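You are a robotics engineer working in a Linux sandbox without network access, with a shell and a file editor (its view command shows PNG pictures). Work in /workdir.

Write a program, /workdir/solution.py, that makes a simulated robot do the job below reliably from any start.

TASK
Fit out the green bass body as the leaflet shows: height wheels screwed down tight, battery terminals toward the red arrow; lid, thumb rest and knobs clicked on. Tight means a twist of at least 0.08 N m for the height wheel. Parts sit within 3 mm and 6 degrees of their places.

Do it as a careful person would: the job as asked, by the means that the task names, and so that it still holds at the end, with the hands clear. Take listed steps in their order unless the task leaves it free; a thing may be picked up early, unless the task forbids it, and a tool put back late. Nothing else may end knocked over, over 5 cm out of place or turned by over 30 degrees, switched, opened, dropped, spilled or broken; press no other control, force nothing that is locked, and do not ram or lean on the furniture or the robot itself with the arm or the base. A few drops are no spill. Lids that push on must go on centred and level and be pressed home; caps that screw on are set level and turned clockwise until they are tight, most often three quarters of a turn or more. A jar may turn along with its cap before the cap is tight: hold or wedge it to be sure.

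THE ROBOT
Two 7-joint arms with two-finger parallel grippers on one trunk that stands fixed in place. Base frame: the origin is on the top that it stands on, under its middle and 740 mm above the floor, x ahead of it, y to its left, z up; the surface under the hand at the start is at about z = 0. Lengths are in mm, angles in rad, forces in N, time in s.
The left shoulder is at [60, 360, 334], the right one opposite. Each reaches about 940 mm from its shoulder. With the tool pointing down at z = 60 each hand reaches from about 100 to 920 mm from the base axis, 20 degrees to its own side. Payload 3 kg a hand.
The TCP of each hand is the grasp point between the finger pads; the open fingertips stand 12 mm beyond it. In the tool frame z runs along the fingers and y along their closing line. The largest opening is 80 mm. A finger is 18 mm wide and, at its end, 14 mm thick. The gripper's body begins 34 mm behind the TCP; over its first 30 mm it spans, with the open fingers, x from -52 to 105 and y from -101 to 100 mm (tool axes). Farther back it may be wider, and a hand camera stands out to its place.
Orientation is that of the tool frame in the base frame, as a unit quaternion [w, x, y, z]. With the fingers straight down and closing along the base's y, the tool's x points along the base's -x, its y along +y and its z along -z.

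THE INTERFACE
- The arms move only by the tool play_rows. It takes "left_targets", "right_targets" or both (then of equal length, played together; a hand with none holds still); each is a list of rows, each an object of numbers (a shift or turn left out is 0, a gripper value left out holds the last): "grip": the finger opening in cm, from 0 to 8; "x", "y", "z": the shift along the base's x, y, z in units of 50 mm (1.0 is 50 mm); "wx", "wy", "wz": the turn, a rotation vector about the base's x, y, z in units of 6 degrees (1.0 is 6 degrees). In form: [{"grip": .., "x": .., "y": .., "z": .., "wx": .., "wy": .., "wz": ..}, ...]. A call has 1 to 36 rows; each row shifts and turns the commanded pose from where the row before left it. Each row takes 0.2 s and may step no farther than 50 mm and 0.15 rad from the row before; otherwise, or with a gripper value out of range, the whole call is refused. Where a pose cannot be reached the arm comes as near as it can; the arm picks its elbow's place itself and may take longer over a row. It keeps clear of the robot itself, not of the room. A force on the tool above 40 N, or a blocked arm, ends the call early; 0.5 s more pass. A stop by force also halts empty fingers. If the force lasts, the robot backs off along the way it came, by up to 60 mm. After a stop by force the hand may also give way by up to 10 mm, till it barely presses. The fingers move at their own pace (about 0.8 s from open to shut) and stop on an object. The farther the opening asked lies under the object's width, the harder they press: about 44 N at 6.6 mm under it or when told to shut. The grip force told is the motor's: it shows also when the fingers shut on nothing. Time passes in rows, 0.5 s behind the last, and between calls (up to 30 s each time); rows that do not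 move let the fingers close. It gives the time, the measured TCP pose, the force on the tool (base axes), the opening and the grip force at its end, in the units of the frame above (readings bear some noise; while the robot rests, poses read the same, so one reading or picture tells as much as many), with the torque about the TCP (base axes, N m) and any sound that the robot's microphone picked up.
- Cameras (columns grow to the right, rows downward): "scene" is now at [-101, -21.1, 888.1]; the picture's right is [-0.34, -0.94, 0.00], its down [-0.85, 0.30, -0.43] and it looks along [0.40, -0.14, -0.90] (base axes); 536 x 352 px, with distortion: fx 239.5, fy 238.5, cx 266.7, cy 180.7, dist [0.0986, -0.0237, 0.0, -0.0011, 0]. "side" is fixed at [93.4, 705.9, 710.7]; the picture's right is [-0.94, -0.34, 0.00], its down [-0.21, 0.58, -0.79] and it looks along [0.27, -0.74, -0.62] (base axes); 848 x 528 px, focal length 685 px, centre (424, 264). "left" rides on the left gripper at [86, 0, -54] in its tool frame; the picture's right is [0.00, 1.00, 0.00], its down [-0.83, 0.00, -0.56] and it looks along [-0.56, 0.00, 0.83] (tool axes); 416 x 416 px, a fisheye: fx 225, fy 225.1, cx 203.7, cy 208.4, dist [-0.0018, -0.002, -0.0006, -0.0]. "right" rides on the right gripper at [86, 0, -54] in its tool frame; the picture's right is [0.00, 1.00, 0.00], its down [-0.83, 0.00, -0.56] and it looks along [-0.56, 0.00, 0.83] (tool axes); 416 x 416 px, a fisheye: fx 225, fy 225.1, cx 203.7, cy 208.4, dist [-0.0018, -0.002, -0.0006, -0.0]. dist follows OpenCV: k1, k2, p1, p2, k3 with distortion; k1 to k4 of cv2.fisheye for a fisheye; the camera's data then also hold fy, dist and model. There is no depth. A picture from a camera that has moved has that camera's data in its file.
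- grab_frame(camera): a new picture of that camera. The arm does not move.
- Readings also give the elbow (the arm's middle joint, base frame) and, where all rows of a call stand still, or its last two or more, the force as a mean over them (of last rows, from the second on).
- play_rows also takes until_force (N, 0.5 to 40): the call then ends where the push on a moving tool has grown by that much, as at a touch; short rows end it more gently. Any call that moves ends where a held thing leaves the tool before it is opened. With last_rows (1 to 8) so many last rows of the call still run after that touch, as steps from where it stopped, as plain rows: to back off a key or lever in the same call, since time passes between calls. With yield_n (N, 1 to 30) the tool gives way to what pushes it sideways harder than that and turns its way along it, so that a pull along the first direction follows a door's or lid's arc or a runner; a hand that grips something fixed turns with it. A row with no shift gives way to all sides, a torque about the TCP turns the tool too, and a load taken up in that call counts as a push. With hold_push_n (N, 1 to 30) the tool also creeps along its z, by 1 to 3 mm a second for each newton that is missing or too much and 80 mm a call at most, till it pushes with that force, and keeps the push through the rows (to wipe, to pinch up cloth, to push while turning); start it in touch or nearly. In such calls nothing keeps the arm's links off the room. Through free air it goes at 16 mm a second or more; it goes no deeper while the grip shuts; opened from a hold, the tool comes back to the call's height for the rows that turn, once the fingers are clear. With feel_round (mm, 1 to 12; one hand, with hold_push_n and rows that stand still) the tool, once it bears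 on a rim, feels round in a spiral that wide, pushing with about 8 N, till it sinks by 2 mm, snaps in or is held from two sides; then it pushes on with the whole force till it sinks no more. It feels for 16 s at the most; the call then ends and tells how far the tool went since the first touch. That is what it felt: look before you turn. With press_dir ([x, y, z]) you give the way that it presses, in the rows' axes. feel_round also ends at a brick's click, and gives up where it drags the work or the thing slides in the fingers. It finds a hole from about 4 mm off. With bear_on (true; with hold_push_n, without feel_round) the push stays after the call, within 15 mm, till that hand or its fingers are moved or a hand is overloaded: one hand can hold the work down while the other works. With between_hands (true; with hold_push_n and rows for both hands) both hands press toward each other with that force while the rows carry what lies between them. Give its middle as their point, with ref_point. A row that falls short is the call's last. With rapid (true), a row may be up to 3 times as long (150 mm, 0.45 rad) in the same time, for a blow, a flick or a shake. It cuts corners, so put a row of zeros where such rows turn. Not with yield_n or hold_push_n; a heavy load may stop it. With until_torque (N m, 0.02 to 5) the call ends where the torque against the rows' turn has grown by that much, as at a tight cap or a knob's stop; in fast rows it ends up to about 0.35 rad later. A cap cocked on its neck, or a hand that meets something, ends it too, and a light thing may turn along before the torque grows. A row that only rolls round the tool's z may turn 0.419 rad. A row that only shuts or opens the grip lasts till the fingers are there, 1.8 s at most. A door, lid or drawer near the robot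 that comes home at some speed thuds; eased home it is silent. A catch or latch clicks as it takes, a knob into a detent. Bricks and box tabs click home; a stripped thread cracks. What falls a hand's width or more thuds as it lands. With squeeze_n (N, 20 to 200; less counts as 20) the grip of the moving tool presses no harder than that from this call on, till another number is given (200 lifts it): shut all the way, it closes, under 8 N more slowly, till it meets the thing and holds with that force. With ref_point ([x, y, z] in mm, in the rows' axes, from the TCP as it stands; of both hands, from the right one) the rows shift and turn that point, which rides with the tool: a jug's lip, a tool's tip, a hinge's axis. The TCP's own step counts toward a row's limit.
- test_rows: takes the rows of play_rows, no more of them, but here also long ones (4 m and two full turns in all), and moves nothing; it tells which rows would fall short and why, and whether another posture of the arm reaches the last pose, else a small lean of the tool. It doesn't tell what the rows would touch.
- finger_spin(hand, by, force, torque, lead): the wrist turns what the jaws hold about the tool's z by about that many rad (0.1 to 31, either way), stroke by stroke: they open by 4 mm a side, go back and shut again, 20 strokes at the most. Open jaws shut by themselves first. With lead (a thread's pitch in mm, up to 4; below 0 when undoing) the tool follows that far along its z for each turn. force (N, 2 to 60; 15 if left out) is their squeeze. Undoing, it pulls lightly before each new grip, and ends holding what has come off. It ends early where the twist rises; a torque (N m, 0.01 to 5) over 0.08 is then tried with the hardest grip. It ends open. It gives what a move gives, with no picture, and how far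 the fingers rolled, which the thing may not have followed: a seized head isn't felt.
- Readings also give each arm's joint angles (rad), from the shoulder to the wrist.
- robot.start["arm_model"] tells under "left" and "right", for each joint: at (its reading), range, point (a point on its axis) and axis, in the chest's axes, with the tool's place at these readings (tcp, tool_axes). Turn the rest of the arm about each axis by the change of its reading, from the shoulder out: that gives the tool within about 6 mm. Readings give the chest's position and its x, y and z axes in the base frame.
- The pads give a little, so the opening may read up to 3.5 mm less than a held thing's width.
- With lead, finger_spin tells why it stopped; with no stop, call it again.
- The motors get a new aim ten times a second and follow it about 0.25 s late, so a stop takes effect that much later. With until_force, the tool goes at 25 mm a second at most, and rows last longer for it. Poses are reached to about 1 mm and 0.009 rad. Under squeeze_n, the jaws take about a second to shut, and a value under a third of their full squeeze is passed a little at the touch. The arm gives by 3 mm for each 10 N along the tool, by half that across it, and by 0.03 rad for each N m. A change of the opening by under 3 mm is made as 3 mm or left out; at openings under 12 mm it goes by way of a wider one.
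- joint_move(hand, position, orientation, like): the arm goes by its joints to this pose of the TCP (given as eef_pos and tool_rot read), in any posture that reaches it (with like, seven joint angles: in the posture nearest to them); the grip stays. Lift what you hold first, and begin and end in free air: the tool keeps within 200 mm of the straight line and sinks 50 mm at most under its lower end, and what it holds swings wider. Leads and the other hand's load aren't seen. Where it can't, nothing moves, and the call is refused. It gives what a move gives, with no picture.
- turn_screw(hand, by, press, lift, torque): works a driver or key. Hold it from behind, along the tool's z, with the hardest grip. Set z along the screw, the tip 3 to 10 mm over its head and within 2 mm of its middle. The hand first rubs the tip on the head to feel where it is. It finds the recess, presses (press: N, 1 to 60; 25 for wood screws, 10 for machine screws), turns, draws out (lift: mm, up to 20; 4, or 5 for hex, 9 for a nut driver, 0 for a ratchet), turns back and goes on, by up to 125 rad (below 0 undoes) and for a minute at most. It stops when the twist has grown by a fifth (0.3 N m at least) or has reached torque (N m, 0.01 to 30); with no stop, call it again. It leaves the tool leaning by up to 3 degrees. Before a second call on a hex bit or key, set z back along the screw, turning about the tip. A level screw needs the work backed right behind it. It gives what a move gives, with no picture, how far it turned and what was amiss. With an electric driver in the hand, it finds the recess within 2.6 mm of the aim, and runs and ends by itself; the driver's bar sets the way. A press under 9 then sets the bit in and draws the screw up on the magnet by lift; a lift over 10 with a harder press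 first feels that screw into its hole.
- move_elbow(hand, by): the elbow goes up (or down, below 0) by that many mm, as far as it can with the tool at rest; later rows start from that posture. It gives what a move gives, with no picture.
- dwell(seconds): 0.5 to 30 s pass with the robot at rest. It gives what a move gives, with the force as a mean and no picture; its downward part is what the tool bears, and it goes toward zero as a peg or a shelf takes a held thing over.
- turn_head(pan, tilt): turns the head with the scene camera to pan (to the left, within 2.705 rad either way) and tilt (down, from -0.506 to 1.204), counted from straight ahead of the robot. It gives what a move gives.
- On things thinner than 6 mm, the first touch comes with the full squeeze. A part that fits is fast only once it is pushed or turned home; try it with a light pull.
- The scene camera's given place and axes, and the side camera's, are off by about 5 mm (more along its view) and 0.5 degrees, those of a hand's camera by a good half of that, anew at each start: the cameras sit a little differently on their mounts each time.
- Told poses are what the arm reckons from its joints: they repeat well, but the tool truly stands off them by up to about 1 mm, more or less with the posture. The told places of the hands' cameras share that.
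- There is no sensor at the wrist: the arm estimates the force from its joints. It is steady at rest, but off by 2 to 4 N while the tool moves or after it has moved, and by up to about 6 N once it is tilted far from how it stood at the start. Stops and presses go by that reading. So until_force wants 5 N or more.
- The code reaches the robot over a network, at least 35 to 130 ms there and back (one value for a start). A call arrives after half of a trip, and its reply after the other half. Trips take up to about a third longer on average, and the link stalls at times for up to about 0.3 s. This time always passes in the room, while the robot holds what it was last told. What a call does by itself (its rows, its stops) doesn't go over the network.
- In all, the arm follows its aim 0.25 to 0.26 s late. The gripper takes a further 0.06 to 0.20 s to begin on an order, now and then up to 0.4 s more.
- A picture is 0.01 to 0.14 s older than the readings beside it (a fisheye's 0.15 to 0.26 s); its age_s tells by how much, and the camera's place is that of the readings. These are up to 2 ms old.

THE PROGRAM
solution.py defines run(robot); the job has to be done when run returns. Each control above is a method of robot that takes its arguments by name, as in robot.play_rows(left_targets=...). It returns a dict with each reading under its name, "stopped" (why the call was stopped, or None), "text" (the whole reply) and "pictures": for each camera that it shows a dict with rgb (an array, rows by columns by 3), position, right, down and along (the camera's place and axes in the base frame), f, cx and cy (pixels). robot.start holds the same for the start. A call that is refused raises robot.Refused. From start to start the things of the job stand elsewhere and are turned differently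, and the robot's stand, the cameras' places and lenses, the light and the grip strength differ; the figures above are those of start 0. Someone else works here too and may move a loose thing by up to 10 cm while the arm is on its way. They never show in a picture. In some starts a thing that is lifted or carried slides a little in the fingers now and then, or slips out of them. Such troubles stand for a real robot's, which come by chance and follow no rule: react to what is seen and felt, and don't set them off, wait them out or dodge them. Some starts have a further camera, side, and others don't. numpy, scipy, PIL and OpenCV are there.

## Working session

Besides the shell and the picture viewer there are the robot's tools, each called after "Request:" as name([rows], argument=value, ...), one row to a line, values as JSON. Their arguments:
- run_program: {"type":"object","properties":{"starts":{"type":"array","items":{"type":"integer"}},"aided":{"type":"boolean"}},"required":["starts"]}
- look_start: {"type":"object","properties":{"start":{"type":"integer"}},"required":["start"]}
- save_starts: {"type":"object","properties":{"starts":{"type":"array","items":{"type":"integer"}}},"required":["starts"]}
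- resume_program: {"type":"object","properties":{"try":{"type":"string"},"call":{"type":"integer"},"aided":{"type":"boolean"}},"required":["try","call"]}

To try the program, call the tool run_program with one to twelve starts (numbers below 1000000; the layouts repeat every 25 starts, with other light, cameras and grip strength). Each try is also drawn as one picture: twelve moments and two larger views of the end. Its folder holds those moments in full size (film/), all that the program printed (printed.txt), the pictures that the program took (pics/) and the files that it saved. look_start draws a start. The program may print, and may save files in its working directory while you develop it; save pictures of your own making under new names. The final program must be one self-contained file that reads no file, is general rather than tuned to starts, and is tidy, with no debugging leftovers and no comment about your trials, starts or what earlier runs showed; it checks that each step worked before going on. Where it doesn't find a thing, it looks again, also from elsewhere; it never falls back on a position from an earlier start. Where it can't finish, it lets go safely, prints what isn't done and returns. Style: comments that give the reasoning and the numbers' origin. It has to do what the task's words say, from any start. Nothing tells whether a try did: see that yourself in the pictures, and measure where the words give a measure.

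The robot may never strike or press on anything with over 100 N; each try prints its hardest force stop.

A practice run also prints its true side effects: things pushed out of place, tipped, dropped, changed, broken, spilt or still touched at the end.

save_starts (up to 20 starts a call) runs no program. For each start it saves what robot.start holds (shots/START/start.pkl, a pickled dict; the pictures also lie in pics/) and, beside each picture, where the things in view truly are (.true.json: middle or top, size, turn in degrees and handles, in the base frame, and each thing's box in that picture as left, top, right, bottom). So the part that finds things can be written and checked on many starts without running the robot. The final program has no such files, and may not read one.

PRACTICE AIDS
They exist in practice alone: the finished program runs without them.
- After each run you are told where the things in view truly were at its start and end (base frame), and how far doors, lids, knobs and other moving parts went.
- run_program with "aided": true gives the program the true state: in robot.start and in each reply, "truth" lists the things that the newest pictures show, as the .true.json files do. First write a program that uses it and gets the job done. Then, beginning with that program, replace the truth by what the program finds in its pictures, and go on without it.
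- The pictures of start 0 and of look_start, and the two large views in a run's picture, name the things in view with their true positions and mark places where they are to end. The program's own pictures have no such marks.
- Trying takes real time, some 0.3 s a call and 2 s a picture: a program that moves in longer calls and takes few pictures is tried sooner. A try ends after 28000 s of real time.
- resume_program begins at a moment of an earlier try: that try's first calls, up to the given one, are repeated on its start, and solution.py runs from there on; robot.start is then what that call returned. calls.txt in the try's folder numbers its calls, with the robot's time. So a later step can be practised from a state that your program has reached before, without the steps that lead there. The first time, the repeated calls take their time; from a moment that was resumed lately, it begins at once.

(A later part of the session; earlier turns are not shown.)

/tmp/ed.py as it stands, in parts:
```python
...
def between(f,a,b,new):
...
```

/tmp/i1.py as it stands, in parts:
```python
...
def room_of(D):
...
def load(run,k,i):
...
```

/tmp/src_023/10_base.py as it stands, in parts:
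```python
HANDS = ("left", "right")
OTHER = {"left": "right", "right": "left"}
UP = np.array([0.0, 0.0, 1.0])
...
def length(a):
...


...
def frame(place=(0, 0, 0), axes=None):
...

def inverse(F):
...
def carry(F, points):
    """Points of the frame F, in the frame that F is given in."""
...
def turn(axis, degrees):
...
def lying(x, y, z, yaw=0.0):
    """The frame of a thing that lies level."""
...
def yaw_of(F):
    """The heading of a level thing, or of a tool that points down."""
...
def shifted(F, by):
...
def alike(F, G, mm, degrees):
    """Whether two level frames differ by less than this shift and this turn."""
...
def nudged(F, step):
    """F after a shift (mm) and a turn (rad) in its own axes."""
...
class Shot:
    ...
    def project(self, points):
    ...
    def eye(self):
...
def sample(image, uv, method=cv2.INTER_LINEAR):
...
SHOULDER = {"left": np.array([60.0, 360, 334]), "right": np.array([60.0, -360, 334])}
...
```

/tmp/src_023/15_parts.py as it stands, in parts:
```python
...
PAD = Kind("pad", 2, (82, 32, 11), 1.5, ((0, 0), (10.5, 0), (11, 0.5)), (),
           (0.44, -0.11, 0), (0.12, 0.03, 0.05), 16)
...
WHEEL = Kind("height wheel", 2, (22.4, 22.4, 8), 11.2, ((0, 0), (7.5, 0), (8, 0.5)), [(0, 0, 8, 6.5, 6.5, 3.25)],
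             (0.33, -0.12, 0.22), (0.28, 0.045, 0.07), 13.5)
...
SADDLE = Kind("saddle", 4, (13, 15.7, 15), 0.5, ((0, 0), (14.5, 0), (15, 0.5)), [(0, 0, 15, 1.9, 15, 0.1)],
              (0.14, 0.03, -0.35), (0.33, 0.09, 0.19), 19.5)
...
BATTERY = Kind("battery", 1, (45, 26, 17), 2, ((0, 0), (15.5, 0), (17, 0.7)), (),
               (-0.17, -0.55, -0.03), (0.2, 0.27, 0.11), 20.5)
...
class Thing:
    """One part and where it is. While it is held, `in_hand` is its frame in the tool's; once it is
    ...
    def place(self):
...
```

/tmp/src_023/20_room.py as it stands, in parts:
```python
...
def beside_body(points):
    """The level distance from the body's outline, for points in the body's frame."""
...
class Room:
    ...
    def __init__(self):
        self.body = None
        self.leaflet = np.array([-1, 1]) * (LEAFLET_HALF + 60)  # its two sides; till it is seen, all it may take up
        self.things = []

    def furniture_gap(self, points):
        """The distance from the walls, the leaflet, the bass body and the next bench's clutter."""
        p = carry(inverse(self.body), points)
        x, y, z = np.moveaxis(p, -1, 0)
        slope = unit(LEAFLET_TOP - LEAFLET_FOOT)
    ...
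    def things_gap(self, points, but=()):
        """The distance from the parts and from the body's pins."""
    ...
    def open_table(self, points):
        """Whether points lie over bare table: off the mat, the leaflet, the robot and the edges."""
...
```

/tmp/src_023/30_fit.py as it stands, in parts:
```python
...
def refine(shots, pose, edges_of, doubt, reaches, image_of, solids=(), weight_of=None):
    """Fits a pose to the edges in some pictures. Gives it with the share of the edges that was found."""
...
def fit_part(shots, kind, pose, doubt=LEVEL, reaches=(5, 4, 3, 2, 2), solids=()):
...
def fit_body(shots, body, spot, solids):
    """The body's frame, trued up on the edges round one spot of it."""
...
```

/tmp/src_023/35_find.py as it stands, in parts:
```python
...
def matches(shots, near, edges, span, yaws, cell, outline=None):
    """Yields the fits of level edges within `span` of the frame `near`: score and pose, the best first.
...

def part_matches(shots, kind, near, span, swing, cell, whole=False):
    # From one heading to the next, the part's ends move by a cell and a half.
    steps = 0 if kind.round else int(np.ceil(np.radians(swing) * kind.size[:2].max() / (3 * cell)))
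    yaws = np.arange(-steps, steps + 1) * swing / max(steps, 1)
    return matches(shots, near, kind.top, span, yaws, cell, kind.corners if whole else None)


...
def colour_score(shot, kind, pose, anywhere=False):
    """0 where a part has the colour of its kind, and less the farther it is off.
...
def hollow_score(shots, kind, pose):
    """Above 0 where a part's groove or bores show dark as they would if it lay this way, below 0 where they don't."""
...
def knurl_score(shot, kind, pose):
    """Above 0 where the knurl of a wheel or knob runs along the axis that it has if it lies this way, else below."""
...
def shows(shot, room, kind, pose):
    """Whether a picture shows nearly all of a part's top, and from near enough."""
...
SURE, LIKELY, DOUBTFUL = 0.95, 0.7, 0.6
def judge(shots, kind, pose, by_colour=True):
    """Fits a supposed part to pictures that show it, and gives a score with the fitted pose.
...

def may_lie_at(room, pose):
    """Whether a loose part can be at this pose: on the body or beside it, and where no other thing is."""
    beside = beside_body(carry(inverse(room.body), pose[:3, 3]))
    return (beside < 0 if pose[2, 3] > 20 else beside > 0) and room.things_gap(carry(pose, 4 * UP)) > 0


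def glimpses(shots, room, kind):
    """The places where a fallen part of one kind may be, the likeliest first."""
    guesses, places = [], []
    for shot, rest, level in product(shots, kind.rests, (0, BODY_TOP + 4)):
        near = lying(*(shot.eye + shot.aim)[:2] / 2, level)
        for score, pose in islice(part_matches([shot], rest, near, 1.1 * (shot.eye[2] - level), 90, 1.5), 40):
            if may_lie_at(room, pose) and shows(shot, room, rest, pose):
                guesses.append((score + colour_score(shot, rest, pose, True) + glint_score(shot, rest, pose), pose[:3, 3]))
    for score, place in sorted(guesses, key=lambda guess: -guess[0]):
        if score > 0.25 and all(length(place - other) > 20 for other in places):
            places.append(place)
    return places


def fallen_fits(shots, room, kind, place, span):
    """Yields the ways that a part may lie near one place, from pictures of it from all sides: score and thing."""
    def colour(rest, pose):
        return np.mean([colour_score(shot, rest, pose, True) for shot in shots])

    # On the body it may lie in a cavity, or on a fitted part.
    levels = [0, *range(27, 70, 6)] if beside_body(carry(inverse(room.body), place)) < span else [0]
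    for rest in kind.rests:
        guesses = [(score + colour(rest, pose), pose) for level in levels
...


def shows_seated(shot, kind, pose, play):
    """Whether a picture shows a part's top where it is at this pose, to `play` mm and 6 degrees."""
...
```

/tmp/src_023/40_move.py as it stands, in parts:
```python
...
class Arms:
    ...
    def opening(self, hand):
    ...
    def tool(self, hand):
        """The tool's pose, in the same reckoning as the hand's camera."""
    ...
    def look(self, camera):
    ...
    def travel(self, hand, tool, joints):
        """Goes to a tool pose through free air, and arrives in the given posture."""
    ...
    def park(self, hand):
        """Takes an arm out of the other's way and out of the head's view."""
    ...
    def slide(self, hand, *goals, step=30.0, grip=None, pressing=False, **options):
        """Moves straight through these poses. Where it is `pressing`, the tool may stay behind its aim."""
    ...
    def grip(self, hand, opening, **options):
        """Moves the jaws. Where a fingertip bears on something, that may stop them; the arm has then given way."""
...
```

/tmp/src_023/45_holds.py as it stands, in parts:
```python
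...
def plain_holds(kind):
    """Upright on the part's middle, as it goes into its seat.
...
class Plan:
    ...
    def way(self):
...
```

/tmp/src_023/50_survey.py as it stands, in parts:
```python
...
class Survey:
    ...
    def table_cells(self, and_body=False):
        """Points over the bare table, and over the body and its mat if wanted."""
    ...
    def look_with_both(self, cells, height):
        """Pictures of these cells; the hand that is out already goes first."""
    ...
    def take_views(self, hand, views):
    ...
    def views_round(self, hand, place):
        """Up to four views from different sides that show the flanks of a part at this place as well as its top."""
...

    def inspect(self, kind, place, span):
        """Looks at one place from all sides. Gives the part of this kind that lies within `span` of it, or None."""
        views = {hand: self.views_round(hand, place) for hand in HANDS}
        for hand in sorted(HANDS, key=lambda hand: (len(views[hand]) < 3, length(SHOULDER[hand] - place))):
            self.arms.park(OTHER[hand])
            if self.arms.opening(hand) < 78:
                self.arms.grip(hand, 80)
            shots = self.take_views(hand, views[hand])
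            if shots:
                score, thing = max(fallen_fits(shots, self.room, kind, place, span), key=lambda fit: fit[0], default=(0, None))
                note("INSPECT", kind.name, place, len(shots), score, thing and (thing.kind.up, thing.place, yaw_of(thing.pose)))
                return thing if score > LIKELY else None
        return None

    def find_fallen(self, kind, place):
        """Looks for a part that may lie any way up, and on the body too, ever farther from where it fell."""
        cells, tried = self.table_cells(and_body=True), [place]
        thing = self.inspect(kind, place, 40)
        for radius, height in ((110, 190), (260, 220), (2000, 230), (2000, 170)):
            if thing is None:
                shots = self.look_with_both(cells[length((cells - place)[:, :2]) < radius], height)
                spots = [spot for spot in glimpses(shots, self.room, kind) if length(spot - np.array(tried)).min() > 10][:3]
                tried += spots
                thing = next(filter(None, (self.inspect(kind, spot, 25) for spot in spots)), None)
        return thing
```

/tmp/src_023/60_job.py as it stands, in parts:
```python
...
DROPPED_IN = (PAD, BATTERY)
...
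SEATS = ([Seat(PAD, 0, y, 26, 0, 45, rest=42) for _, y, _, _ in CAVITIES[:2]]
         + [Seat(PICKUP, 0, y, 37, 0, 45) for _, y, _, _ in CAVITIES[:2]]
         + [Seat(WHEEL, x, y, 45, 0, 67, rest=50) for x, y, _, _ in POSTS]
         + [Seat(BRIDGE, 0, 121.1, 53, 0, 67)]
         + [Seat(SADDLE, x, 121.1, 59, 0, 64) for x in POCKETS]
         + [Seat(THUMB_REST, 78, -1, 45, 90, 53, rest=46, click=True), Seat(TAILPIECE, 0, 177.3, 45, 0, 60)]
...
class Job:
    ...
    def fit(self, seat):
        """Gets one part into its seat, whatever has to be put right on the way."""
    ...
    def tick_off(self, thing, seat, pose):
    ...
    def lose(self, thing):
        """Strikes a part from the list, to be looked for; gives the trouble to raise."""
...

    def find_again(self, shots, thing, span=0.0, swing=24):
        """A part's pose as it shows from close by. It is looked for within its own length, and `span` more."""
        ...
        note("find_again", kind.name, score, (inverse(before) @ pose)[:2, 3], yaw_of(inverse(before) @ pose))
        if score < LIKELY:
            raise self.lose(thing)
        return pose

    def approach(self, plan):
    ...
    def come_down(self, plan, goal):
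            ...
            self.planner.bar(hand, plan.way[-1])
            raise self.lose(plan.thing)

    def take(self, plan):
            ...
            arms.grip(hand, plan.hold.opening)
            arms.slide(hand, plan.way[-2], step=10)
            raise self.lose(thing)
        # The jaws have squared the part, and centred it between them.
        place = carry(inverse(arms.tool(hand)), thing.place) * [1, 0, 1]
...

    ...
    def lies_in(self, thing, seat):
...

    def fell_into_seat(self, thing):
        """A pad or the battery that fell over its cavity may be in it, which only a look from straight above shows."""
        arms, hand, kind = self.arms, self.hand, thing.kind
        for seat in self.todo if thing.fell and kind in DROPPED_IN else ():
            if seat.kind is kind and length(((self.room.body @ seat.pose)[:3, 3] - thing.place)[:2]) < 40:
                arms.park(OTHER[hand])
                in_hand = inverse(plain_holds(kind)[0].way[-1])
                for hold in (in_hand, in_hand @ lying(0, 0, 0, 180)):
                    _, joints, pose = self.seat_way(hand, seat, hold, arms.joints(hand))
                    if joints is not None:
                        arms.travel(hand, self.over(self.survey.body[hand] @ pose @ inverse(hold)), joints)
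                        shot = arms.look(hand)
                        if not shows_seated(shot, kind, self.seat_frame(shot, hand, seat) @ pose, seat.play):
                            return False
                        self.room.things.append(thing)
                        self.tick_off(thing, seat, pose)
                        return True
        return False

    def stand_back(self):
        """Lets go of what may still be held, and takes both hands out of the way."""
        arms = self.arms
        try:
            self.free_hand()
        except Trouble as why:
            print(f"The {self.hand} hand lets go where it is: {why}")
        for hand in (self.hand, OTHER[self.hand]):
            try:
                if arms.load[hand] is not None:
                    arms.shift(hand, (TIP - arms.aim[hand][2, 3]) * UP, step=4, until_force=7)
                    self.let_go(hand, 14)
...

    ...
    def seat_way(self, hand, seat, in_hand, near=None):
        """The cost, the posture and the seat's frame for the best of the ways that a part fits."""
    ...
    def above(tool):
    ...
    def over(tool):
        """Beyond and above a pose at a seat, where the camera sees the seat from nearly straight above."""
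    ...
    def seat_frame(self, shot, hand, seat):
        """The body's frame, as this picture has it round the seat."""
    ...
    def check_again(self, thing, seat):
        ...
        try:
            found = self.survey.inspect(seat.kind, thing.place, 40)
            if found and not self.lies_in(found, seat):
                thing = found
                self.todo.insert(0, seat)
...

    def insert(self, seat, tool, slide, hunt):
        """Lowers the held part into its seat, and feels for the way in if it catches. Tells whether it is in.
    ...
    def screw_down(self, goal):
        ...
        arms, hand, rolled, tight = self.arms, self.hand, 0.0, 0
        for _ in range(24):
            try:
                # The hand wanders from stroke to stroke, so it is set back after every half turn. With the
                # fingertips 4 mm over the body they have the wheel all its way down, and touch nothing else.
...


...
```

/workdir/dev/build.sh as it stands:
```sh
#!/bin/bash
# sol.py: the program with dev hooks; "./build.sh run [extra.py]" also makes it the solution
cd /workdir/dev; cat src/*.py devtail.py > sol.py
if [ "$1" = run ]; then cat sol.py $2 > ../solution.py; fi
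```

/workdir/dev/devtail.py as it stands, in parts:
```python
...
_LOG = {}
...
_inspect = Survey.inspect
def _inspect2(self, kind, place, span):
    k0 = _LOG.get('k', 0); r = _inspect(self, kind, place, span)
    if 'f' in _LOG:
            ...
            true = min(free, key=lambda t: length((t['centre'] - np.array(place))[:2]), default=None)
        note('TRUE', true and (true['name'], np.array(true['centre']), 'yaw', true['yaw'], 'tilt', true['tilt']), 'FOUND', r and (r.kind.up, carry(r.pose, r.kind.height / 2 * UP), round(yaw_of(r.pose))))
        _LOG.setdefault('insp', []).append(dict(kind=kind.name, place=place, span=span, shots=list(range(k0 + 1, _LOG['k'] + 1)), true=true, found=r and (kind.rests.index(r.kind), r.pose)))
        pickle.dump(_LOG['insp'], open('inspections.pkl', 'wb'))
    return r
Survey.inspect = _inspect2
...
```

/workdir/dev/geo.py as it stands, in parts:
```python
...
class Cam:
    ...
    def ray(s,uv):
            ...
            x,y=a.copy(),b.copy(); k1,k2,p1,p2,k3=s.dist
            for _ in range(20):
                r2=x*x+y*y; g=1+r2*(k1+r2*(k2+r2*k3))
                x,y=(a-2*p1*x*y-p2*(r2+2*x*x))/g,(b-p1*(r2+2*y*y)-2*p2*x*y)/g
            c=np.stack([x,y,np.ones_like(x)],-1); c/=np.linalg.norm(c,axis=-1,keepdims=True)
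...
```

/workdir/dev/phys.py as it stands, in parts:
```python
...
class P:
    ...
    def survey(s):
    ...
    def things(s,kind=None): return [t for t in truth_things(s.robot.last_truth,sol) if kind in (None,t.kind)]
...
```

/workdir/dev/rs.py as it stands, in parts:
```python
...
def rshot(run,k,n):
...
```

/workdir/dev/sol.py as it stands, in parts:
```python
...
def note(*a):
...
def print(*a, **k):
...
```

```bash
cd /workdir/dev; cat > /tmp/e8.py <<'E'
import sys; sys.path.insert(0,'/tmp'); from ed import *
sub('35_find.py','''def part_matches(shots, kind, near, span, swing, cell, whole=False):
    # From one heading to the next, the part's ends move by a cell and a half.
    steps = 0 if kind.round else int(np.ceil(np.radians(swing) * kind.size[:2].max() / (3 * cell)))
    yaws = np.arange(-steps, steps + 1) * swing / max(steps, 1)
    return matches(shots, near, kind.top, span, yaws, cell, kind.corners if whole else None)
''','''def headings(kind, swing, cell):
    """From one heading to the next, the part's ends move by a cell and a half."""
    steps = int(np.ceil(np.radians(swing) * kind.size[:2].max() / (3 * cell)))
    return np.arange(-steps, steps + 1) * swing / max(steps, 1)


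def part_matches(shots, kind, near, span, swing, cell):
    return matches(shots, near, kind.top, span, headings(kind, 0 if kind.round else swing, cell), cell)


def solid_matches(shots, kind, near, span, slant):
    """Yields the fits of a part's whole outline, at any heading; `slant` is a turn out of the level."""
    cell, level = 1 + kind.size[0] / 200, slant[2, 2] == 1
    edges = kind.top @ slant.T
    yaws = headings(kind, 180 if not level else 0 if kind.round else 90, cell)
    for score, pose in matches(shots, near, edges, span, yaws, cell, kind.corners @ slant.T):
        yield score, pose @ frame((0, 0, 0), slant)
''')
between('35_find.py','def may_lie_at(room, pose):','def glimpses(','''def may_lie_at(room, kind, pose):
    """Whether a loose part can be at this pose: not in mid air, nor inside the table, the body or another part."""
    a, b, _ = kind.size
    core = carry(pose, [(x * a, y * b, kind.shoulder / 2) for x in (-0.35, 0, 0.35) for y in (-0.25, 0.25)])
    beside, lowest = beside_body(carry(inverse(room.body), core)), carry(pose, kind.corners)[:, 2].min()
    gap = min((thing.gap(core).min() for thing in room.things if thing.in_hand is None), default=np.inf)
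    propped = min(beside.min(), gap) < 0.2 * a + 12
    # The cavities' floors are 26 mm over the table, and the mat is 3 mm thick.
    return gap > 0 and lowest > -4 and (core[beside < -4, 2] > 24).all() and (propped or pose[2, 3] < 5.5 and pose[2, 2] > 0.98)


''')
sub('35_find.py','''            if may_lie_at(room, pose) and shows(shot, room, rest, pose):
''','''            beside = beside_body(carry(inverse(room.body), pose[:3, 3]))
            if (beside < 0) == (level > 0) and room.things_gap(carry(pose, 4 * UP)) > 0 and shows(shot, room, rest, pose):
''')
between('35_find.py','def fallen_fits(','def shows_seated(','''FLAT, ASLANT = [np.eye(3)], [turn(axis, degrees) for axis in "xy" for degrees in (15, 30)]


def fallen_fits(shots, room, kind, place, span, slants):
    """Yields the ways that a part may lie near one place, from pictures of it from all sides: score and thing."""
    def colour(rest, pose):
        return np.mean([colour_score(shot, rest, pose, True) for shot in shots])

    # It may lie in a cavity, on a fitted part or against the body's side.
    by_body = beside_body(carry(inverse(room.body), place)) < span + kind.size[0] / 2
    levels = range(2, 70, 6) if by_body else (0,) if slants is FLAT else (2, 8, 14)
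    for rest in kind.rests:
        guesses = [(score + colour(rest, pose), pose) for level, slant in product(levels, slants)
                   for score, pose in islice(solid_matches(shots, rest, lying(*place[:2], level), span, slant), 4)
                   if may_lie_at(room, rest, pose)]
        # The outline leaves open which way its top points, and that of a small part is all but square.
        swings = range(0, 180 if rest.up[2] else 360, 180 if rest.round or rest.size[0] > 30 else 90)
        for _, guess in sorted(guesses, key=lambda guess: -guess[0])[:2]:
            footprint = Thing(rest, guess).footprint()
            on_table = slants is FLAT and room.open_table(footprint).all() and room.things_gap(footprint).min() > 1
            if on_table:
                guess[2, 3] = 0
            for swing, aslant in product(swings, (True,) if slants is ASLANT else (False,) if on_table else (False, True)):
                tilt = 0.1 if aslant else 1e-3
                pose, _ = fit_part(shots, rest, guess @ lying(0, 0, 0, swing), (3, 3, 1e-3 if on_table else 3, tilt, tilt, 0.15))
                score, pose = judge(shots, rest, pose, by_colour=False)
                note("fit", kind.name, rest.up, pose[:3, 3], yaw_of(pose), np.degrees(np.arccos(min(pose[2, 2], 1))), score, colour(rest, pose), hollow_score(shots, rest, pose))
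                score += hollow_score(shots, rest, pose) + np.mean([knurl_score(shot, rest, pose) for shot in shots])
                thing = Thing(rest, pose)
                thing.fell = rest is not kind or not on_table
                # A tilt lets any model fit a little better, so it has to be earned.
                if may_lie_at(room, rest, pose):
                    yield score + colour(rest, pose) - 0.15 * aslant - 0.2 * room.times_missed(thing), thing


''')
sub('20_room.py','''        self.things = []
''','''        self.things = []
        self.missed = []  # the things that a hand went for and did not find as they were listed

    def times_missed(self, thing):
        return sum(other.kind is thing.kind and length(other.place - thing.place) < 8 for other in self.missed)
''')
sub('50_survey.py','''                score, thing = max(fallen_fits(shots, self.room, kind, place, span), key=lambda fit: fit[0], default=(0, None))
''','''                score, thing = 0, None
                for slants in (FLAT, ASLANT):
                    if score < SURE:
                        score, thing = max([(score, thing), *fallen_fits(shots, self.room, kind, place, span, slants)], key=lambda fit: fit[0])
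''')
E
python3 /tmp/e8.py; ./build.sh; grep -n "def frame" -A6 src/10_base.py; cat > /tmp/i3.py <<'E'
"""replay inspections with truth: RUN k[:i,i]..."""
import sys; sys.path.insert(0,'/tmp'); from i1 import *
run=int(sys.argv[1])
for arg in sys.argv[2:]:
    k=int(arg.split(':')[0]); L=pickle.load(open(f'/workdir/runs/{run:03d}_start{k}/inspections.pkl','rb'))
    for i in (map(int,arg.split(':')[1].split(',')) if ':' in arg else range(len(L))):
        I,shots,room=load(run,k,i)
        if not shots: continue
        t0=time.time(); kind=KIND2[I['kind']]; T=I['true']; out=[]; sc=0
        real=T and T['name'][-4:]==kind.name[-4:] and length((np.array(T['centre'])-I['place'])[:2])<I['span']+5
        for slants in (FLAT,ASLANT):
            if sc>SURE and not os.environ.get('BOTH'): break
            s,th=max(fallen_fits(shots,room,kind,I['place'],I['span'],slants),key=lambda f:f[0],default=(0,None)); sc=max(s,sc)
            if th is None: out.append('none'); continue
            c=carry(th.pose,th.kind.height/2*UP); up=th.pose[:3,:3]@th.kind.up
            out.append(f"{s:.2f} t{np.degrees(np.arccos(np.clip(up[2],-1,1))):.0f}"+(f" d{length(T['centre']-c):.1f}" if real else f" {carry(inverse(room.body),c).round().astype(int)}"))
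        print(k,i,kind.name[:7],f"n{len(shots)}",f"T{T['tilt']:.0f}" if real else '--',' | '.join(out),f"{time.time()-t0:.0f}s",flush=True)
E
(python3 /tmp/i3.py 23 102 105 > /tmp/o1.txt 2>&1 &); python3 /tmp/i3.py 23 103 106 108 > /tmp/o2.txt 2>&1 & sleep 560; wc -l /tmp/o1.txt /tmp/o2.txt
```

```text
37:def frame(place=(0, 0, 0), axes=None):
38-    F = np.eye(4)
39-    F[:3, 3] = place
40-    if axes is not None:
41-        F[:3, :3] = axes
42-    return F
43-
  64 /tmp/o1.txt
  67 /tmp/o2.txt
 131 total
```

```bash
sleep 30; cat /tmp/o1.txt /tmp/o2.txt | sed -E 's/ +/ /g' | awk '{ok=0} /T[0-9]/ && !/\|/ {split($0,a," "); n=NF; d=$(n-1); sub(/d/,"",d); t=$(n-2); sub(/t/,"",t); T=$(n-4); sub(/T/,"",T); if(d<2.5 && (t-T<9 && T-t<9)) ok=1} ok{c++; next} {print} END{print c, "fine"}'
```

```text
102 0 pad n3 -- 1.63 t0 [ -62 -148 51] 2s
102 1 pad n3 -- 1.56 t0 [ -1 -280 6] 0s
102 3 pickup n3 T75 0.37 t0 d4.4 | 0.17 t15 d9.1 15s
102 4 pickup n3 T75 0.33 t0 d12.1 | 0.19 t30 d9.2 4s
102 5 pickup n4 T0 0.80 t0 d37.2 | 0.14 t11 d16.7 4s
102 8 pickup n4 -- 0.27 t0 [-143 -133 13] | 0.07 t15 [-139 -153 11] 18s
102 9 pickup n4 -- -0.75 t0 [-31 56 60] | -0.90 t15 [-28 58 65] 18s
102 10 pickup n4 -- -0.72 t6 [27 62 60] | -0.07 t30 [22 53 65] 18s
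102 11 pickup n3 T75 0.28 t0 d10.5 | 0.27 t14 d5.3 4s
102 12 pickup n4 T75 0.35 t0 d10.3 | 0.23 t30 d9.3 4s
102 13 pickup n3 -- 0.24 t0 [ -15 -212 19] | 0.08 t31 [ -13 -216 18] 15s
102 14 pickup n3 -- 0.30 t0 [ 30 -221 13] | 0.18 t16 [ 18 -217 24] 13s
102 15 bridge n3 -- 1.46 t0 [ 0 121 59] 2s
102 16 saddle n4 T34 1.11 t0 d4.8 4s
102 24 tailpie n3 T29 0.66 t0 d16.2 | 0.68 t17 d7.1 16s
102 25 tailpie n3 T29 0.69 t0 d20.9 | 1.31 t29 d0.3 14s
102 26 tailpie n4 T29 0.49 t0 d21.6 | 0.35 t9 d17.7 17s
102 27 tailpie n2 T29 0.65 t0 d23.0 | 1.22 t29 d0.3 9s
102 28 tailpie n3 T29 0.43 t0 d22.7 | 0.69 t33 d3.3 13s
102 29 tailpie n3 T29 0.56 t0 d10.4 | 0.89 t31 d3.0 13s
102 32 tailpie n3 -- 0.06 t0 [174 -2 8] | 0.06 t44 [169 -3 16] 13s
102 33 tailpie n4 -- 0.57 t0 [174 186 7] | 0.41 t7 [174 186 7] 18s
102 34 tailpie n3 -- 0.23 t0 [-172 -203 7] | -0.39 t30 [-157 -206 51] 14s
105 0 pad n4 -- 1.65 t0 [ 4 -308 6] 0s
105 8 height n3 -- 0.19 t90 [-154 124 44] | -0.24 t58 [-159 123 16] 9s
105 9 height n4 -- 0.09 t90 [-115 61 47] | -0.21 t96 [-116 61 47] 11s
105 10 height n4 -- 0.66 t90 [ 48 123 63] | 0.39 t23 [ 48 123 59] 11s
105 11 height n3 -- 0.60 t0 [ 48 124 55] | 0.52 t3 [ 46 120 57] 9s
105 12 height n4 -- 0.72 t90 [ 39 123 61] | 0.71 t88 [ 40 122 61] 13s
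105 13 height n4 -- -0.62 t90 [-38 178 47] | -1.13 t73 [ -1 160 78] 11s
105 14 height n4 -- 0.10 t90 [ 38 219 38] | 0.48 t102 [ 22 229 19] 12s
105 15 height n4 -- 0.50 t90 [183 137 13] | -0.01 t94 [166 113 12] 11s
105 16 height n4 -- 0.19 t90 [-41 -79 73] | -0.12 t66 [-36 -62 64] 12s
105 17 height n3 -- -0.26 t90 [118 190 37] | -0.10 t96 [123 186 38] 10s
105 18 height n3 -- -0.08 t0 [ 97 211 19] | -0.26 t26 [ 96 212 24] 10s
105 19 height n4 -- -0.12 t90 [-98 161 49] | -0.24 t106 [-97 154 47] 12s
105 20 height n3 -- -0.15 t90 [ -23 -108 57] | -0.18 t75 [ -22 -109 54] 9s
105 21 height n3 -- -0.28 t90 [ 25 124 73] | -0.35 t74 [ 27 124 80] 9s
105 22 height n4 -- -0.10 t90 [-50 53 72] | -0.14 t70 [-35 54 66] 11s
105 23 height n3 -- 0.14 t0 [ 35 -53 67] | -0.20 t88 [ 33 -55 67] 9s
105 24 height n4 -- -0.07 t0 [ 14 226 35] | 0.09 t117 [ 5 231 18] 11s
105 27 black k n4 -- 1.59 t0 [-98 157 56] 2s
105 28 black k n3 -- 1.60 t90 [ 39 -297 10] 1s
105 29 black k n3 -- 1.63 t0 [ 43 -302 10] 1s
103 0 bridge n4 -- 1.25 t9 [ 5 241 7] 3s
103 1 bridge n3 -- 1.39 t0 [ 6 296 5] 2s
103 3 saddle n3 T90 1.36 t90 d34.0 1s
103 6 saddle n3 T90 1.30 t90 d34.2 1s
103 8 tailpie n4 T14 0.71 t0 d7.5 | 1.30 t14 d2.1 22s
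103 9 tailpie n4 T14 0.80 t0 d7.6 | 1.40 t14 d0.6 19s
103 13 black k n4 -- 0.23 t90 [-27 79 77] | 0.10 t148 [-93 77 45] 19s
103 18 chrome n3 -- 1.82 t0 [-115 69 55] 2s
103 19 chrome n4 -- 1.62 t0 [-20 301 9] 1s
103 20 chrome n3 -- 1.77 t5 [-42 -6 53] 2s
103 21 chrome n4 -- 1.50 t0 [-18 300 9] 1s
106 1 height n3 T180 1.22 t0 d0.7 2s
106 2 height n1 T180 1.49 t0 d0.9 0s
106 3 bridge n4 -- 0.27 t0 [ 48 111 61] | 0.34 t31 [ 68 111 67] 22s
106 4 bridge n3 -- 0.38 t0 [ 63 117 55] | 0.86 t30 [ 67 116 67] 15s
106 5 bridge n4 -- 0.16 t0 [ 55 115 68] | 0.45 t30 [ 49 117 74] 20s
106 6 bridge n3 -- 0.34 t0 [ 65 110 50] | 0.52 t31 [ 81 115 54] 17s
106 7 bridge n3 -- 0.35 t0 [ 47 115 68] | 0.59 t30 [ 67 117 67] 16s
106 8 bridge n3 -- -0.06 t0 [ 79 115 68] | 0.58 t31 [ 82 115 55] 16s
106 9 bridge n3 -- 0.24 t0 [ 86 112 44] | 1.42 t28 [ 66 115 65] 17s
106 10 bridge n3 -- -0.22 t0 [ 49 114 68] | 0.50 t17 [ 48 116 68] 17s
106 11 bridge n4 -- 0.07 t0 [ 50 116 67] | 0.34 t30 [ 54 113 72] 22s
106 13 battery n4 T0 1.45 t0 d2.5 1s
106 15 battery n1 T0 0.87 t0 d3.9 | none 2s
106 16 battery n4 T0 1.43 t0 d3.1 1s
108 0 pad n3 -- 1.51 t0 [ 60 -52 51] 2s
108 1 pad n4 -- 1.48 t0 [ 20 -320 6] 0s
108 7 bridge n4 -- 0.85 t0 [-64 139 54] | 1.44 t23 [-64 140 55] 25s
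108 8 bridge n4 -- 1.49 t0 [241 440 6] 0s
108 16 thumb r n3 T90 1.33 t180 d1.1 4s
108 26 black k n3 -- 1.70 t0 [-120 113 56] 2s
108 27 black k n4 -- 1.56 t0 [-204 223 8] 1s
55 fine
```

```bash
cd /workdir/dev; cat > /tmp/e9.py <<'E'
import sys; sys.path.insert(0,'/tmp'); from ed import *
sub('35_find.py','''                tilt = 0.1 if aslant else 1e-3
                pose, _ = fit_part(shots, rest, guess @ lying(0, 0, 0, swing), (3, 3, 1e-3 if on_table else 3, tilt, tilt, 0.15))
''','''                pose, tilt = guess @ lying(0, 0, 0, swing), 0.1 if aslant else 1e-3
                if slants is ASLANT:
                    pose = settle(shots, rest, pose)
                pose, _ = fit_part(shots, rest, pose, (3, 3, 1e-3 if on_table else 3, tilt, tilt, 0.15))
''')
sub('35_find.py','''def fallen_fits(''','''def settle(shots, kind, pose):
    """Improves a rough pose in all six ways, by fits from either side of the best so far."""
    share = 0
    for step in np.tile(np.diag([6, 4, 4, 0.25, 0.12, 0.08]), (2, 1)):
        fits = [fit_part(shots, kind, nudged(pose, side * step), (4, 4, 4, 0.15, 0.1, 0.1), (6, 4, 3, 2)) for side in (1, -1)]
        pose, share = max((pose, share), *fits, key=lambda fit: fit[1])
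    return pose


def fallen_fits(''')
between('50_survey.py','    def inspect(self',None,'''    def inspect(self, kind, place, span):
        """Looks at one place from all sides, for a part of this kind within `span` of it. Gives score and thing."""
        views, best = {hand: self.views_round(hand, place) for hand in HANDS}, (0, None)
        for hand in sorted(HANDS, key=lambda hand: (len(views[hand]) < 3, length(SHOULDER[hand] - place))):
            self.arms.park(OTHER[hand])
            if self.arms.opening(hand) < 78:
                self.arms.grip(hand, 80)
            shots = self.take_views(hand, views[hand])
            for slants in (FLAT, ASLANT):
                if shots and best[0] < SURE:
                    best = max([best, *fallen_fits(shots, self.room, kind, place, span, slants)], key=lambda fit: fit[0])
            if len(shots) > 1:
                break
        return best

    def spots(self, kind, place):
        """Yields the places to look for a part: where it fell, then what shows ever farther from there."""
        cells, tried = self.table_cells(and_body=True), [place]
        yield place
        for radius, height in ((110, 190), (260, 220), (2000, 230), (2000, 170)):
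            shots = self.look_with_both(cells[length((cells - place)[:, :2]) < radius], height)
            spots = [spot for spot in glimpses(shots, self.room, kind) if length(spot - np.array(tried)).min() > 10][:3]
            tried += spots
            yield from spots

    def find_fallen(self, kind, place):
        """Looks for a part that may lie any way up, and on the body too. A doubtful fit may be one end of it."""
        fits = [(LIKELY, None)]
        for spot in self.spots(kind, place):
            fits.append(self.inspect(kind, spot, 40))
            if DOUBTFUL < fits[-1][0] < SURE and length((fits[-1][1].place - spot)[:2]) > 15:
                fits.append(self.inspect(kind, fits[-1][1].place, 40))
            if fits[-1][0] >= SURE:
                break
        return max(fits, key=lambda fit: fit[0])[1]
''')
sub('60_job.py','''            found = self.survey.inspect(seat.kind, thing.place, 40)
            if found and not self.lies_in(found, seat):
''','''            score, found = self.survey.inspect(seat.kind, thing.place, 40)
            if score >= SURE and not self.lies_in(found, seat):
''')
# remember misses
sub('60_job.py','''    def find_again(self, shots, thing, span=0.0, swing=24):''','''    def miss(self, thing):
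        """The same for a part that a hand has gone for in vain; what looks like it there is trusted less from now on."""
        self.room.missed.append(copy(thing))
        return self.lose(thing)

    def find_again(self, shots, thing, span=0.0, swing=24):''')
sub('60_job.py','''        if score < LIKELY:
            raise self.lose(thing)
        return pose
''','''        # Off the wood, one picture of a fallen part tells less than those that it was found in.
        if score < (0.35 if thing.fell else LIKELY):
            raise self.miss(thing)
        return pose if score >= LIKELY else before
''')
sub('60_job.py','''            raise self.lose(plan.thing)
''','''            raise self.miss(plan.thing)
''')
sub('60_job.py','''            arms.slide(hand, plan.way[-2], step=10)
            raise self.lose(thing)
''','''            arms.slide(hand, plan.way[-2], step=10)
            raise self.miss(thing)
''')
between('60_job.py','    def fell_into_seat(','    def stand_back(','''    def fell_into_seat(self, thing):
        """A part that fell over its seat may be in it, which a look from straight above shows best. If so, it is
        listed: pad and battery as fitted, the others as loose, since that look doesn't tell how deep they are in."""
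        kind = thing.kind.upright
        for seat in self.todo if thing.fell else ():
            found = Thing(kind, self.room.body @ shifted(seat.pose, seat.fastened * seat.rest * UP))
            if seat.kind is kind and length((found.place - thing.place)[:2]) < 40 and not self.room.times_missed(found):
                if self.shows_in(seat):
                    found.fell = True
                    self.room.things.append(found)
                    if kind in DROPPED_IN:
                        self.tick_off(found, seat, seat.pose)
                    return True
        return False

    def shows_in(self, seat):
        """Whether the empty hand's camera sees a part in this seat from above."""
        arms, hand = self.arms, self.hand
        arms.park(OTHER[hand])
        in_hand = inverse(plain_holds(seat.kind)[0].way[-1])
        for hold in (in_hand, in_hand @ lying(0, 0, 0, 180)):
            _, joints, pose = self.seat_way(hand, seat, hold, arms.joints(hand))
            if joints is not None:
                arms.travel(hand, self.over(self.survey.body[hand] @ pose @ inverse(hold)), joints)
                shot = arms.look(hand)
                goal = shifted(self.seat_frame(shot, hand, seat) @ pose, seat.fastened * seat.rest * UP)
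                return shows_seated(shot, seat.kind, goal, seat.play)
        return False

''')
p='/workdir/dev/devtail.py'; s=open(p).read()
s=s.replace("k0 = _LOG.get('k', 0); r = _inspect(self, kind, place, span)","k0 = _LOG.get('k', 0); R = _inspect(self, kind, place, span); r = R[1] if R[0] > DOUBTFUL else None")
s=s.replace("""        pickle.dump(_LOG['insp'], open('inspections.pkl', 'wb'))
    return r""","""        pickle.dump(_LOG['insp'], open('inspections.pkl', 'wb'))
    return R""").replace("'FOUND', r and","'FOUND', R[0], r and")
open(p,'w').write(s)
E
python3 /tmp/e9.py; ./build.sh; (python3 /tmp/i3.py 23 102:24,25,26,27,28,29,33 105:10,12,14 > /tmp/o1.txt 2>&1 &); python3 /tmp/i3.py 23 106:3,4,5,6,7,8,9,10,11 108:7 > /tmp/o2.txt 2>&1; sleep 5; cat /tmp/o1.txt /tmp/o2.txt; python3 - <<'E'
import sys; sys.path.insert(0,'/tmp'); from i1 import *
for k,ii in ((102,range(24,30)),(106,range(3,12))):
  for i in ii:
    I,shots,room=load(23,k,i); print(k,i,carry(inverse(room.body),I['place']).round(),I['span'],end='; ')
E
```

```text
102 24 tailpie n3 T29 0.66 t0 d16.2 | 1.16 t29 d1.8 15s
102 25 tailpie n3 T29 0.69 t0 d20.9 | 1.31 t29 d0.4 14s
102 26 tailpie n4 T29 0.49 t0 d21.6 | 0.42 t16 d14.8 17s
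102 27 tailpie n2 T29 0.65 t0 d23.0 | 1.22 t29 d0.3 9s
102 28 tailpie n3 T29 0.43 t0 d22.7 | 1.19 t29 d0.5 13s
102 29 tailpie n3 T29 0.56 t0 d10.4 | 1.22 t29 d1.6 13s
102 33 tailpie n4 -- 0.57 t0 [174 186   7] | none 16s
105 10 height  n4 -- 0.66 t90 [ 48 123  63] | 0.85 t94 [ 43 126  59] 13s
105 12 height  n4 -- 0.72 t90 [ 39 123  61] | 0.21 t50 [ 41 124  59] 15s
105 14 height  n4 -- 0.10 t90 [ 38 219  38] | -0.05 t52 [ 30 230  30] 13s
106 3 bridge n4 -- 0.27 t0 [ 48 111  61] | 1.43 t27 [ 66 115  65] 23s
106 4 bridge n3 -- 0.38 t0 [ 63 117  55] | 1.40 t27 [ 66 115  65] 17s
106 5 bridge n4 -- 0.16 t0 [ 55 115  68] | 0.94 t28 [ 49 114  73] 23s
106 6 bridge n3 -- 0.34 t0 [ 65 110  50] | 1.44 t27 [ 66 115  65] 17s
106 7 bridge n3 -- 0.35 t0 [ 47 115  68] | 0.88 t29 [ 65 114  64] 15s
106 8 bridge n3 -- -0.06 t0 [ 79 115  68] | 0.87 t27 [ 83 116  57] 15s
106 9 bridge n3 -- 0.24 t0 [ 86 112  44] | 1.44 t27 [ 66 115  65] 15s
106 10 bridge n3 -- -0.22 t0 [ 49 114  68] | 0.97 t27 [ 49 114  73] 15s
106 11 bridge n4 -- 0.07 t0 [ 50 116  67] | 0.58 t30 [ 49 113  75] 19s
108 7 bridge n4 -- 0.85 t0 [-64 139  54] | 1.44 t23 [-64 140  55] 22s
102 24 [-203.   54.   95.] 40; 102 25 [-196.   78.   -1.] 25; 102 26 [-196.  107.   -1.] 25; 102 27 [-176.  102.   -1.] 25; 102 28 [-203.   67.   -1.] 25; 102 29 [-201.   92.   -1.] 25; 106 3 [ 51. 131. 107.] 40; 106 4 [ 65. 108.  49.] 25; 106 5 [ 44. 100.  49.] 25; 106 6 [ 85. 112.  49.] 25; 106 7 [ 55. 104.  49.] 25; 106 8 [102. 119.  49.] 25; 106 9 [ 73. 118.  49.] 25; 106 10 [ 28. 103.  49.] 25; 106 11 [ 30. 119.  49.] 25; 
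```

```bash
cd /workdir/dev; cat > /tmp/n1.py <<'E'
import sys; sys.path.insert(0,'/tmp'); from i1 import *
import collections
R=collections.defaultdict(list)
def score(shot,kind,pose,play):
    found, share = refine([shot], pose, lambda eye: kind.top, (3, 3, 0.2, 1e-3, 1e-3, 1e-3 if kind.round else 0.1),(6, 4, 3, 2, 2), lambda shot: shot.rgb)
    return alike(pose, found, play, 6), share+colour_score(shot, kind, found, True)
for d in sorted(glob.glob('/workdir/runs/023_start*'))+sorted(glob.glob('/workdir/runs/022_start*')):
    run=int(d.split('/')[-1][:3]); k=int(d.split('start')[1])
    for f in glob.glob(d+'/shots/*.pkl'):
        n=int(f.split('/')[-1][:-4]); shot,D=rshot(run,k,n)
        if D['body'] is None or not hasattr(shot,'tool') or shot.tool is None or getattr(shot,'wood',None) is None: continue
        if abs(shot.tool[2,3]-122)>3: continue
        room=room_of(D)
        for seat in SEATS:
            P=D['body']@seat.pose
            if length((shot.eye-P[:3,3])[:2])>45: continue
            there=any(t.seat is not None and t.kind is seat.kind and length((t.seat-seat.pose)[:3,3])<1 for t in room.things)
            i=SEATS.index(seat); nf=sum(t.seat is not None for t in room.things)
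            if not there and (i>nf+1 or seat.kind is SADDLE and nf<7): continue
            if there and (nf>i+2 or seat.kind in (PAD,BATTERY) and nf>i+1 or seat.kind is WHEEL and nf>6): continue
            if not (sample(shot.clear,shot.project(carry(P,seat.kind.top[:,0])),cv2.INTER_NEAREST)>0).mean()>0.9: continue
            body,_=fit_body([shot],D['body'],seat.pose[:3,3],[carry(D['body']@t.seat,t.kind.corners) for t in room.things if t.seat is not None])
            goal=shifted(body@seat.pose,seat.fastened*seat.rest*UP)
            R[seat.kind.name,there].append(score(shot,seat.kind,goal,seat.play))
for key in sorted(R):
    v=R[key]; s=np.array([x[1] for x in v]); ok=np.array([x[0] and x[1]>0.35 for x in v])
    print(key,len(v),'pass',ok.sum(),'score',np.percentile(s,[0,10,50,90,100]).round(2))
E
python3 /tmp/n1.py
```

```text
('battery', False) 4 pass 0 score [-0.33 -0.3  -0.06  0.12  0.12]
('battery', True) 10 pass 8 score [-0.5  -0.45  0.5   0.56  0.65]
('black knob', False) 12 pass 0 score [-3.16 -3.   -2.71 -1.5  -1.43]
('black knob', True) 9 pass 8 score [0.25 0.39 0.73 0.84 0.85]
('bridge', False) 10 pass 0 score [-3.47 -3.19 -2.89 -2.48 -2.19]
('bridge', True) 11 pass 9 score [-0.08  0.27  0.66  0.83  0.87]
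('chrome knob', False) 9 pass 0 score [-6.68 -6.52 -5.69 -4.73 -3.12]
('chrome knob', True) 3 pass 3 score [0.46 0.5  0.67 0.7  0.71]
('height wheel', False) 25 pass 7 score [-4.25 -3.84 -2.85  0.65  0.68]
('height wheel', True) 20 pass 11 score [-0.07  0.05  0.37  0.51  0.53]
('lid', False) 8 pass 0 score [-8.01 -7.34 -5.98 -2.91 -0.88]
('lid', True) 2 pass 2 score [0.87 0.87 0.87 0.88 0.88]
('pad', False) 19 pass 4 score [-5.98 -5.05 -3.49  0.86  0.9 ]
('pad', True) 8 pass 8 score [0.78 0.81 0.86 0.89 0.89]
('pickup', False) 11 pass 0 score [-0.3  -0.27 -0.23 -0.17 -0.09]
('pickup', True) 15 pass 15 score [0.71 0.75 0.83 0.88 0.9 ]
('saddle', False) 40 pass 1 score [-2.19 -1.88 -0.01  0.14  0.35]
('saddle', True) 40 pass 39 score [-0.1   0.6   0.69  0.75  0.78]
('tailpiece', False) 1 pass 0 score [-2.67 -2.67 -2.67 -2.67 -2.67]
('tailpiece', True) 5 pass 5 score [0.53 0.56 0.63 0.77 0.78]
('thumb rest', False) 5 pass 0 score [-2.73 -2.51 -2.1  -2.02 -2.01]
('thumb rest', True) 5 pass 5 score [0.41 0.44 0.55 0.8  0.8 ]
```

```bash
cd /workdir/dev; python3 - <<'E'
import sys; sys.path.insert(0,'/tmp'); from ed import *
sub('60_job.py','''        for _ in range(24):
            try:
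                # The hand wanders''','''        for _ in range(20):
            try:
                # The hand wanders''')
E
./build.sh run; python3 -c "import sol" && cat sumry.sh; df -h /workdir | tail -1; du -sh /workdir/runs
```

```text
#!/bin/bash
# troubles of a run
for d in /workdir/runs/$1_start*; do echo "=== $(basename $d)"; grep -E "!!|SLID|STOP|RESYNC|met |Traceback|Error" $d/notes.txt | grep -v "was refused" | sed 's/[a-z]* joints allow[^|]*|//' | cut -c1-${2:-150}; grep -c REFUSED $d/notes.txt; done
/dev/vda        252G  7.4G   74G  10% /
5.9G	/workdir/runs
```

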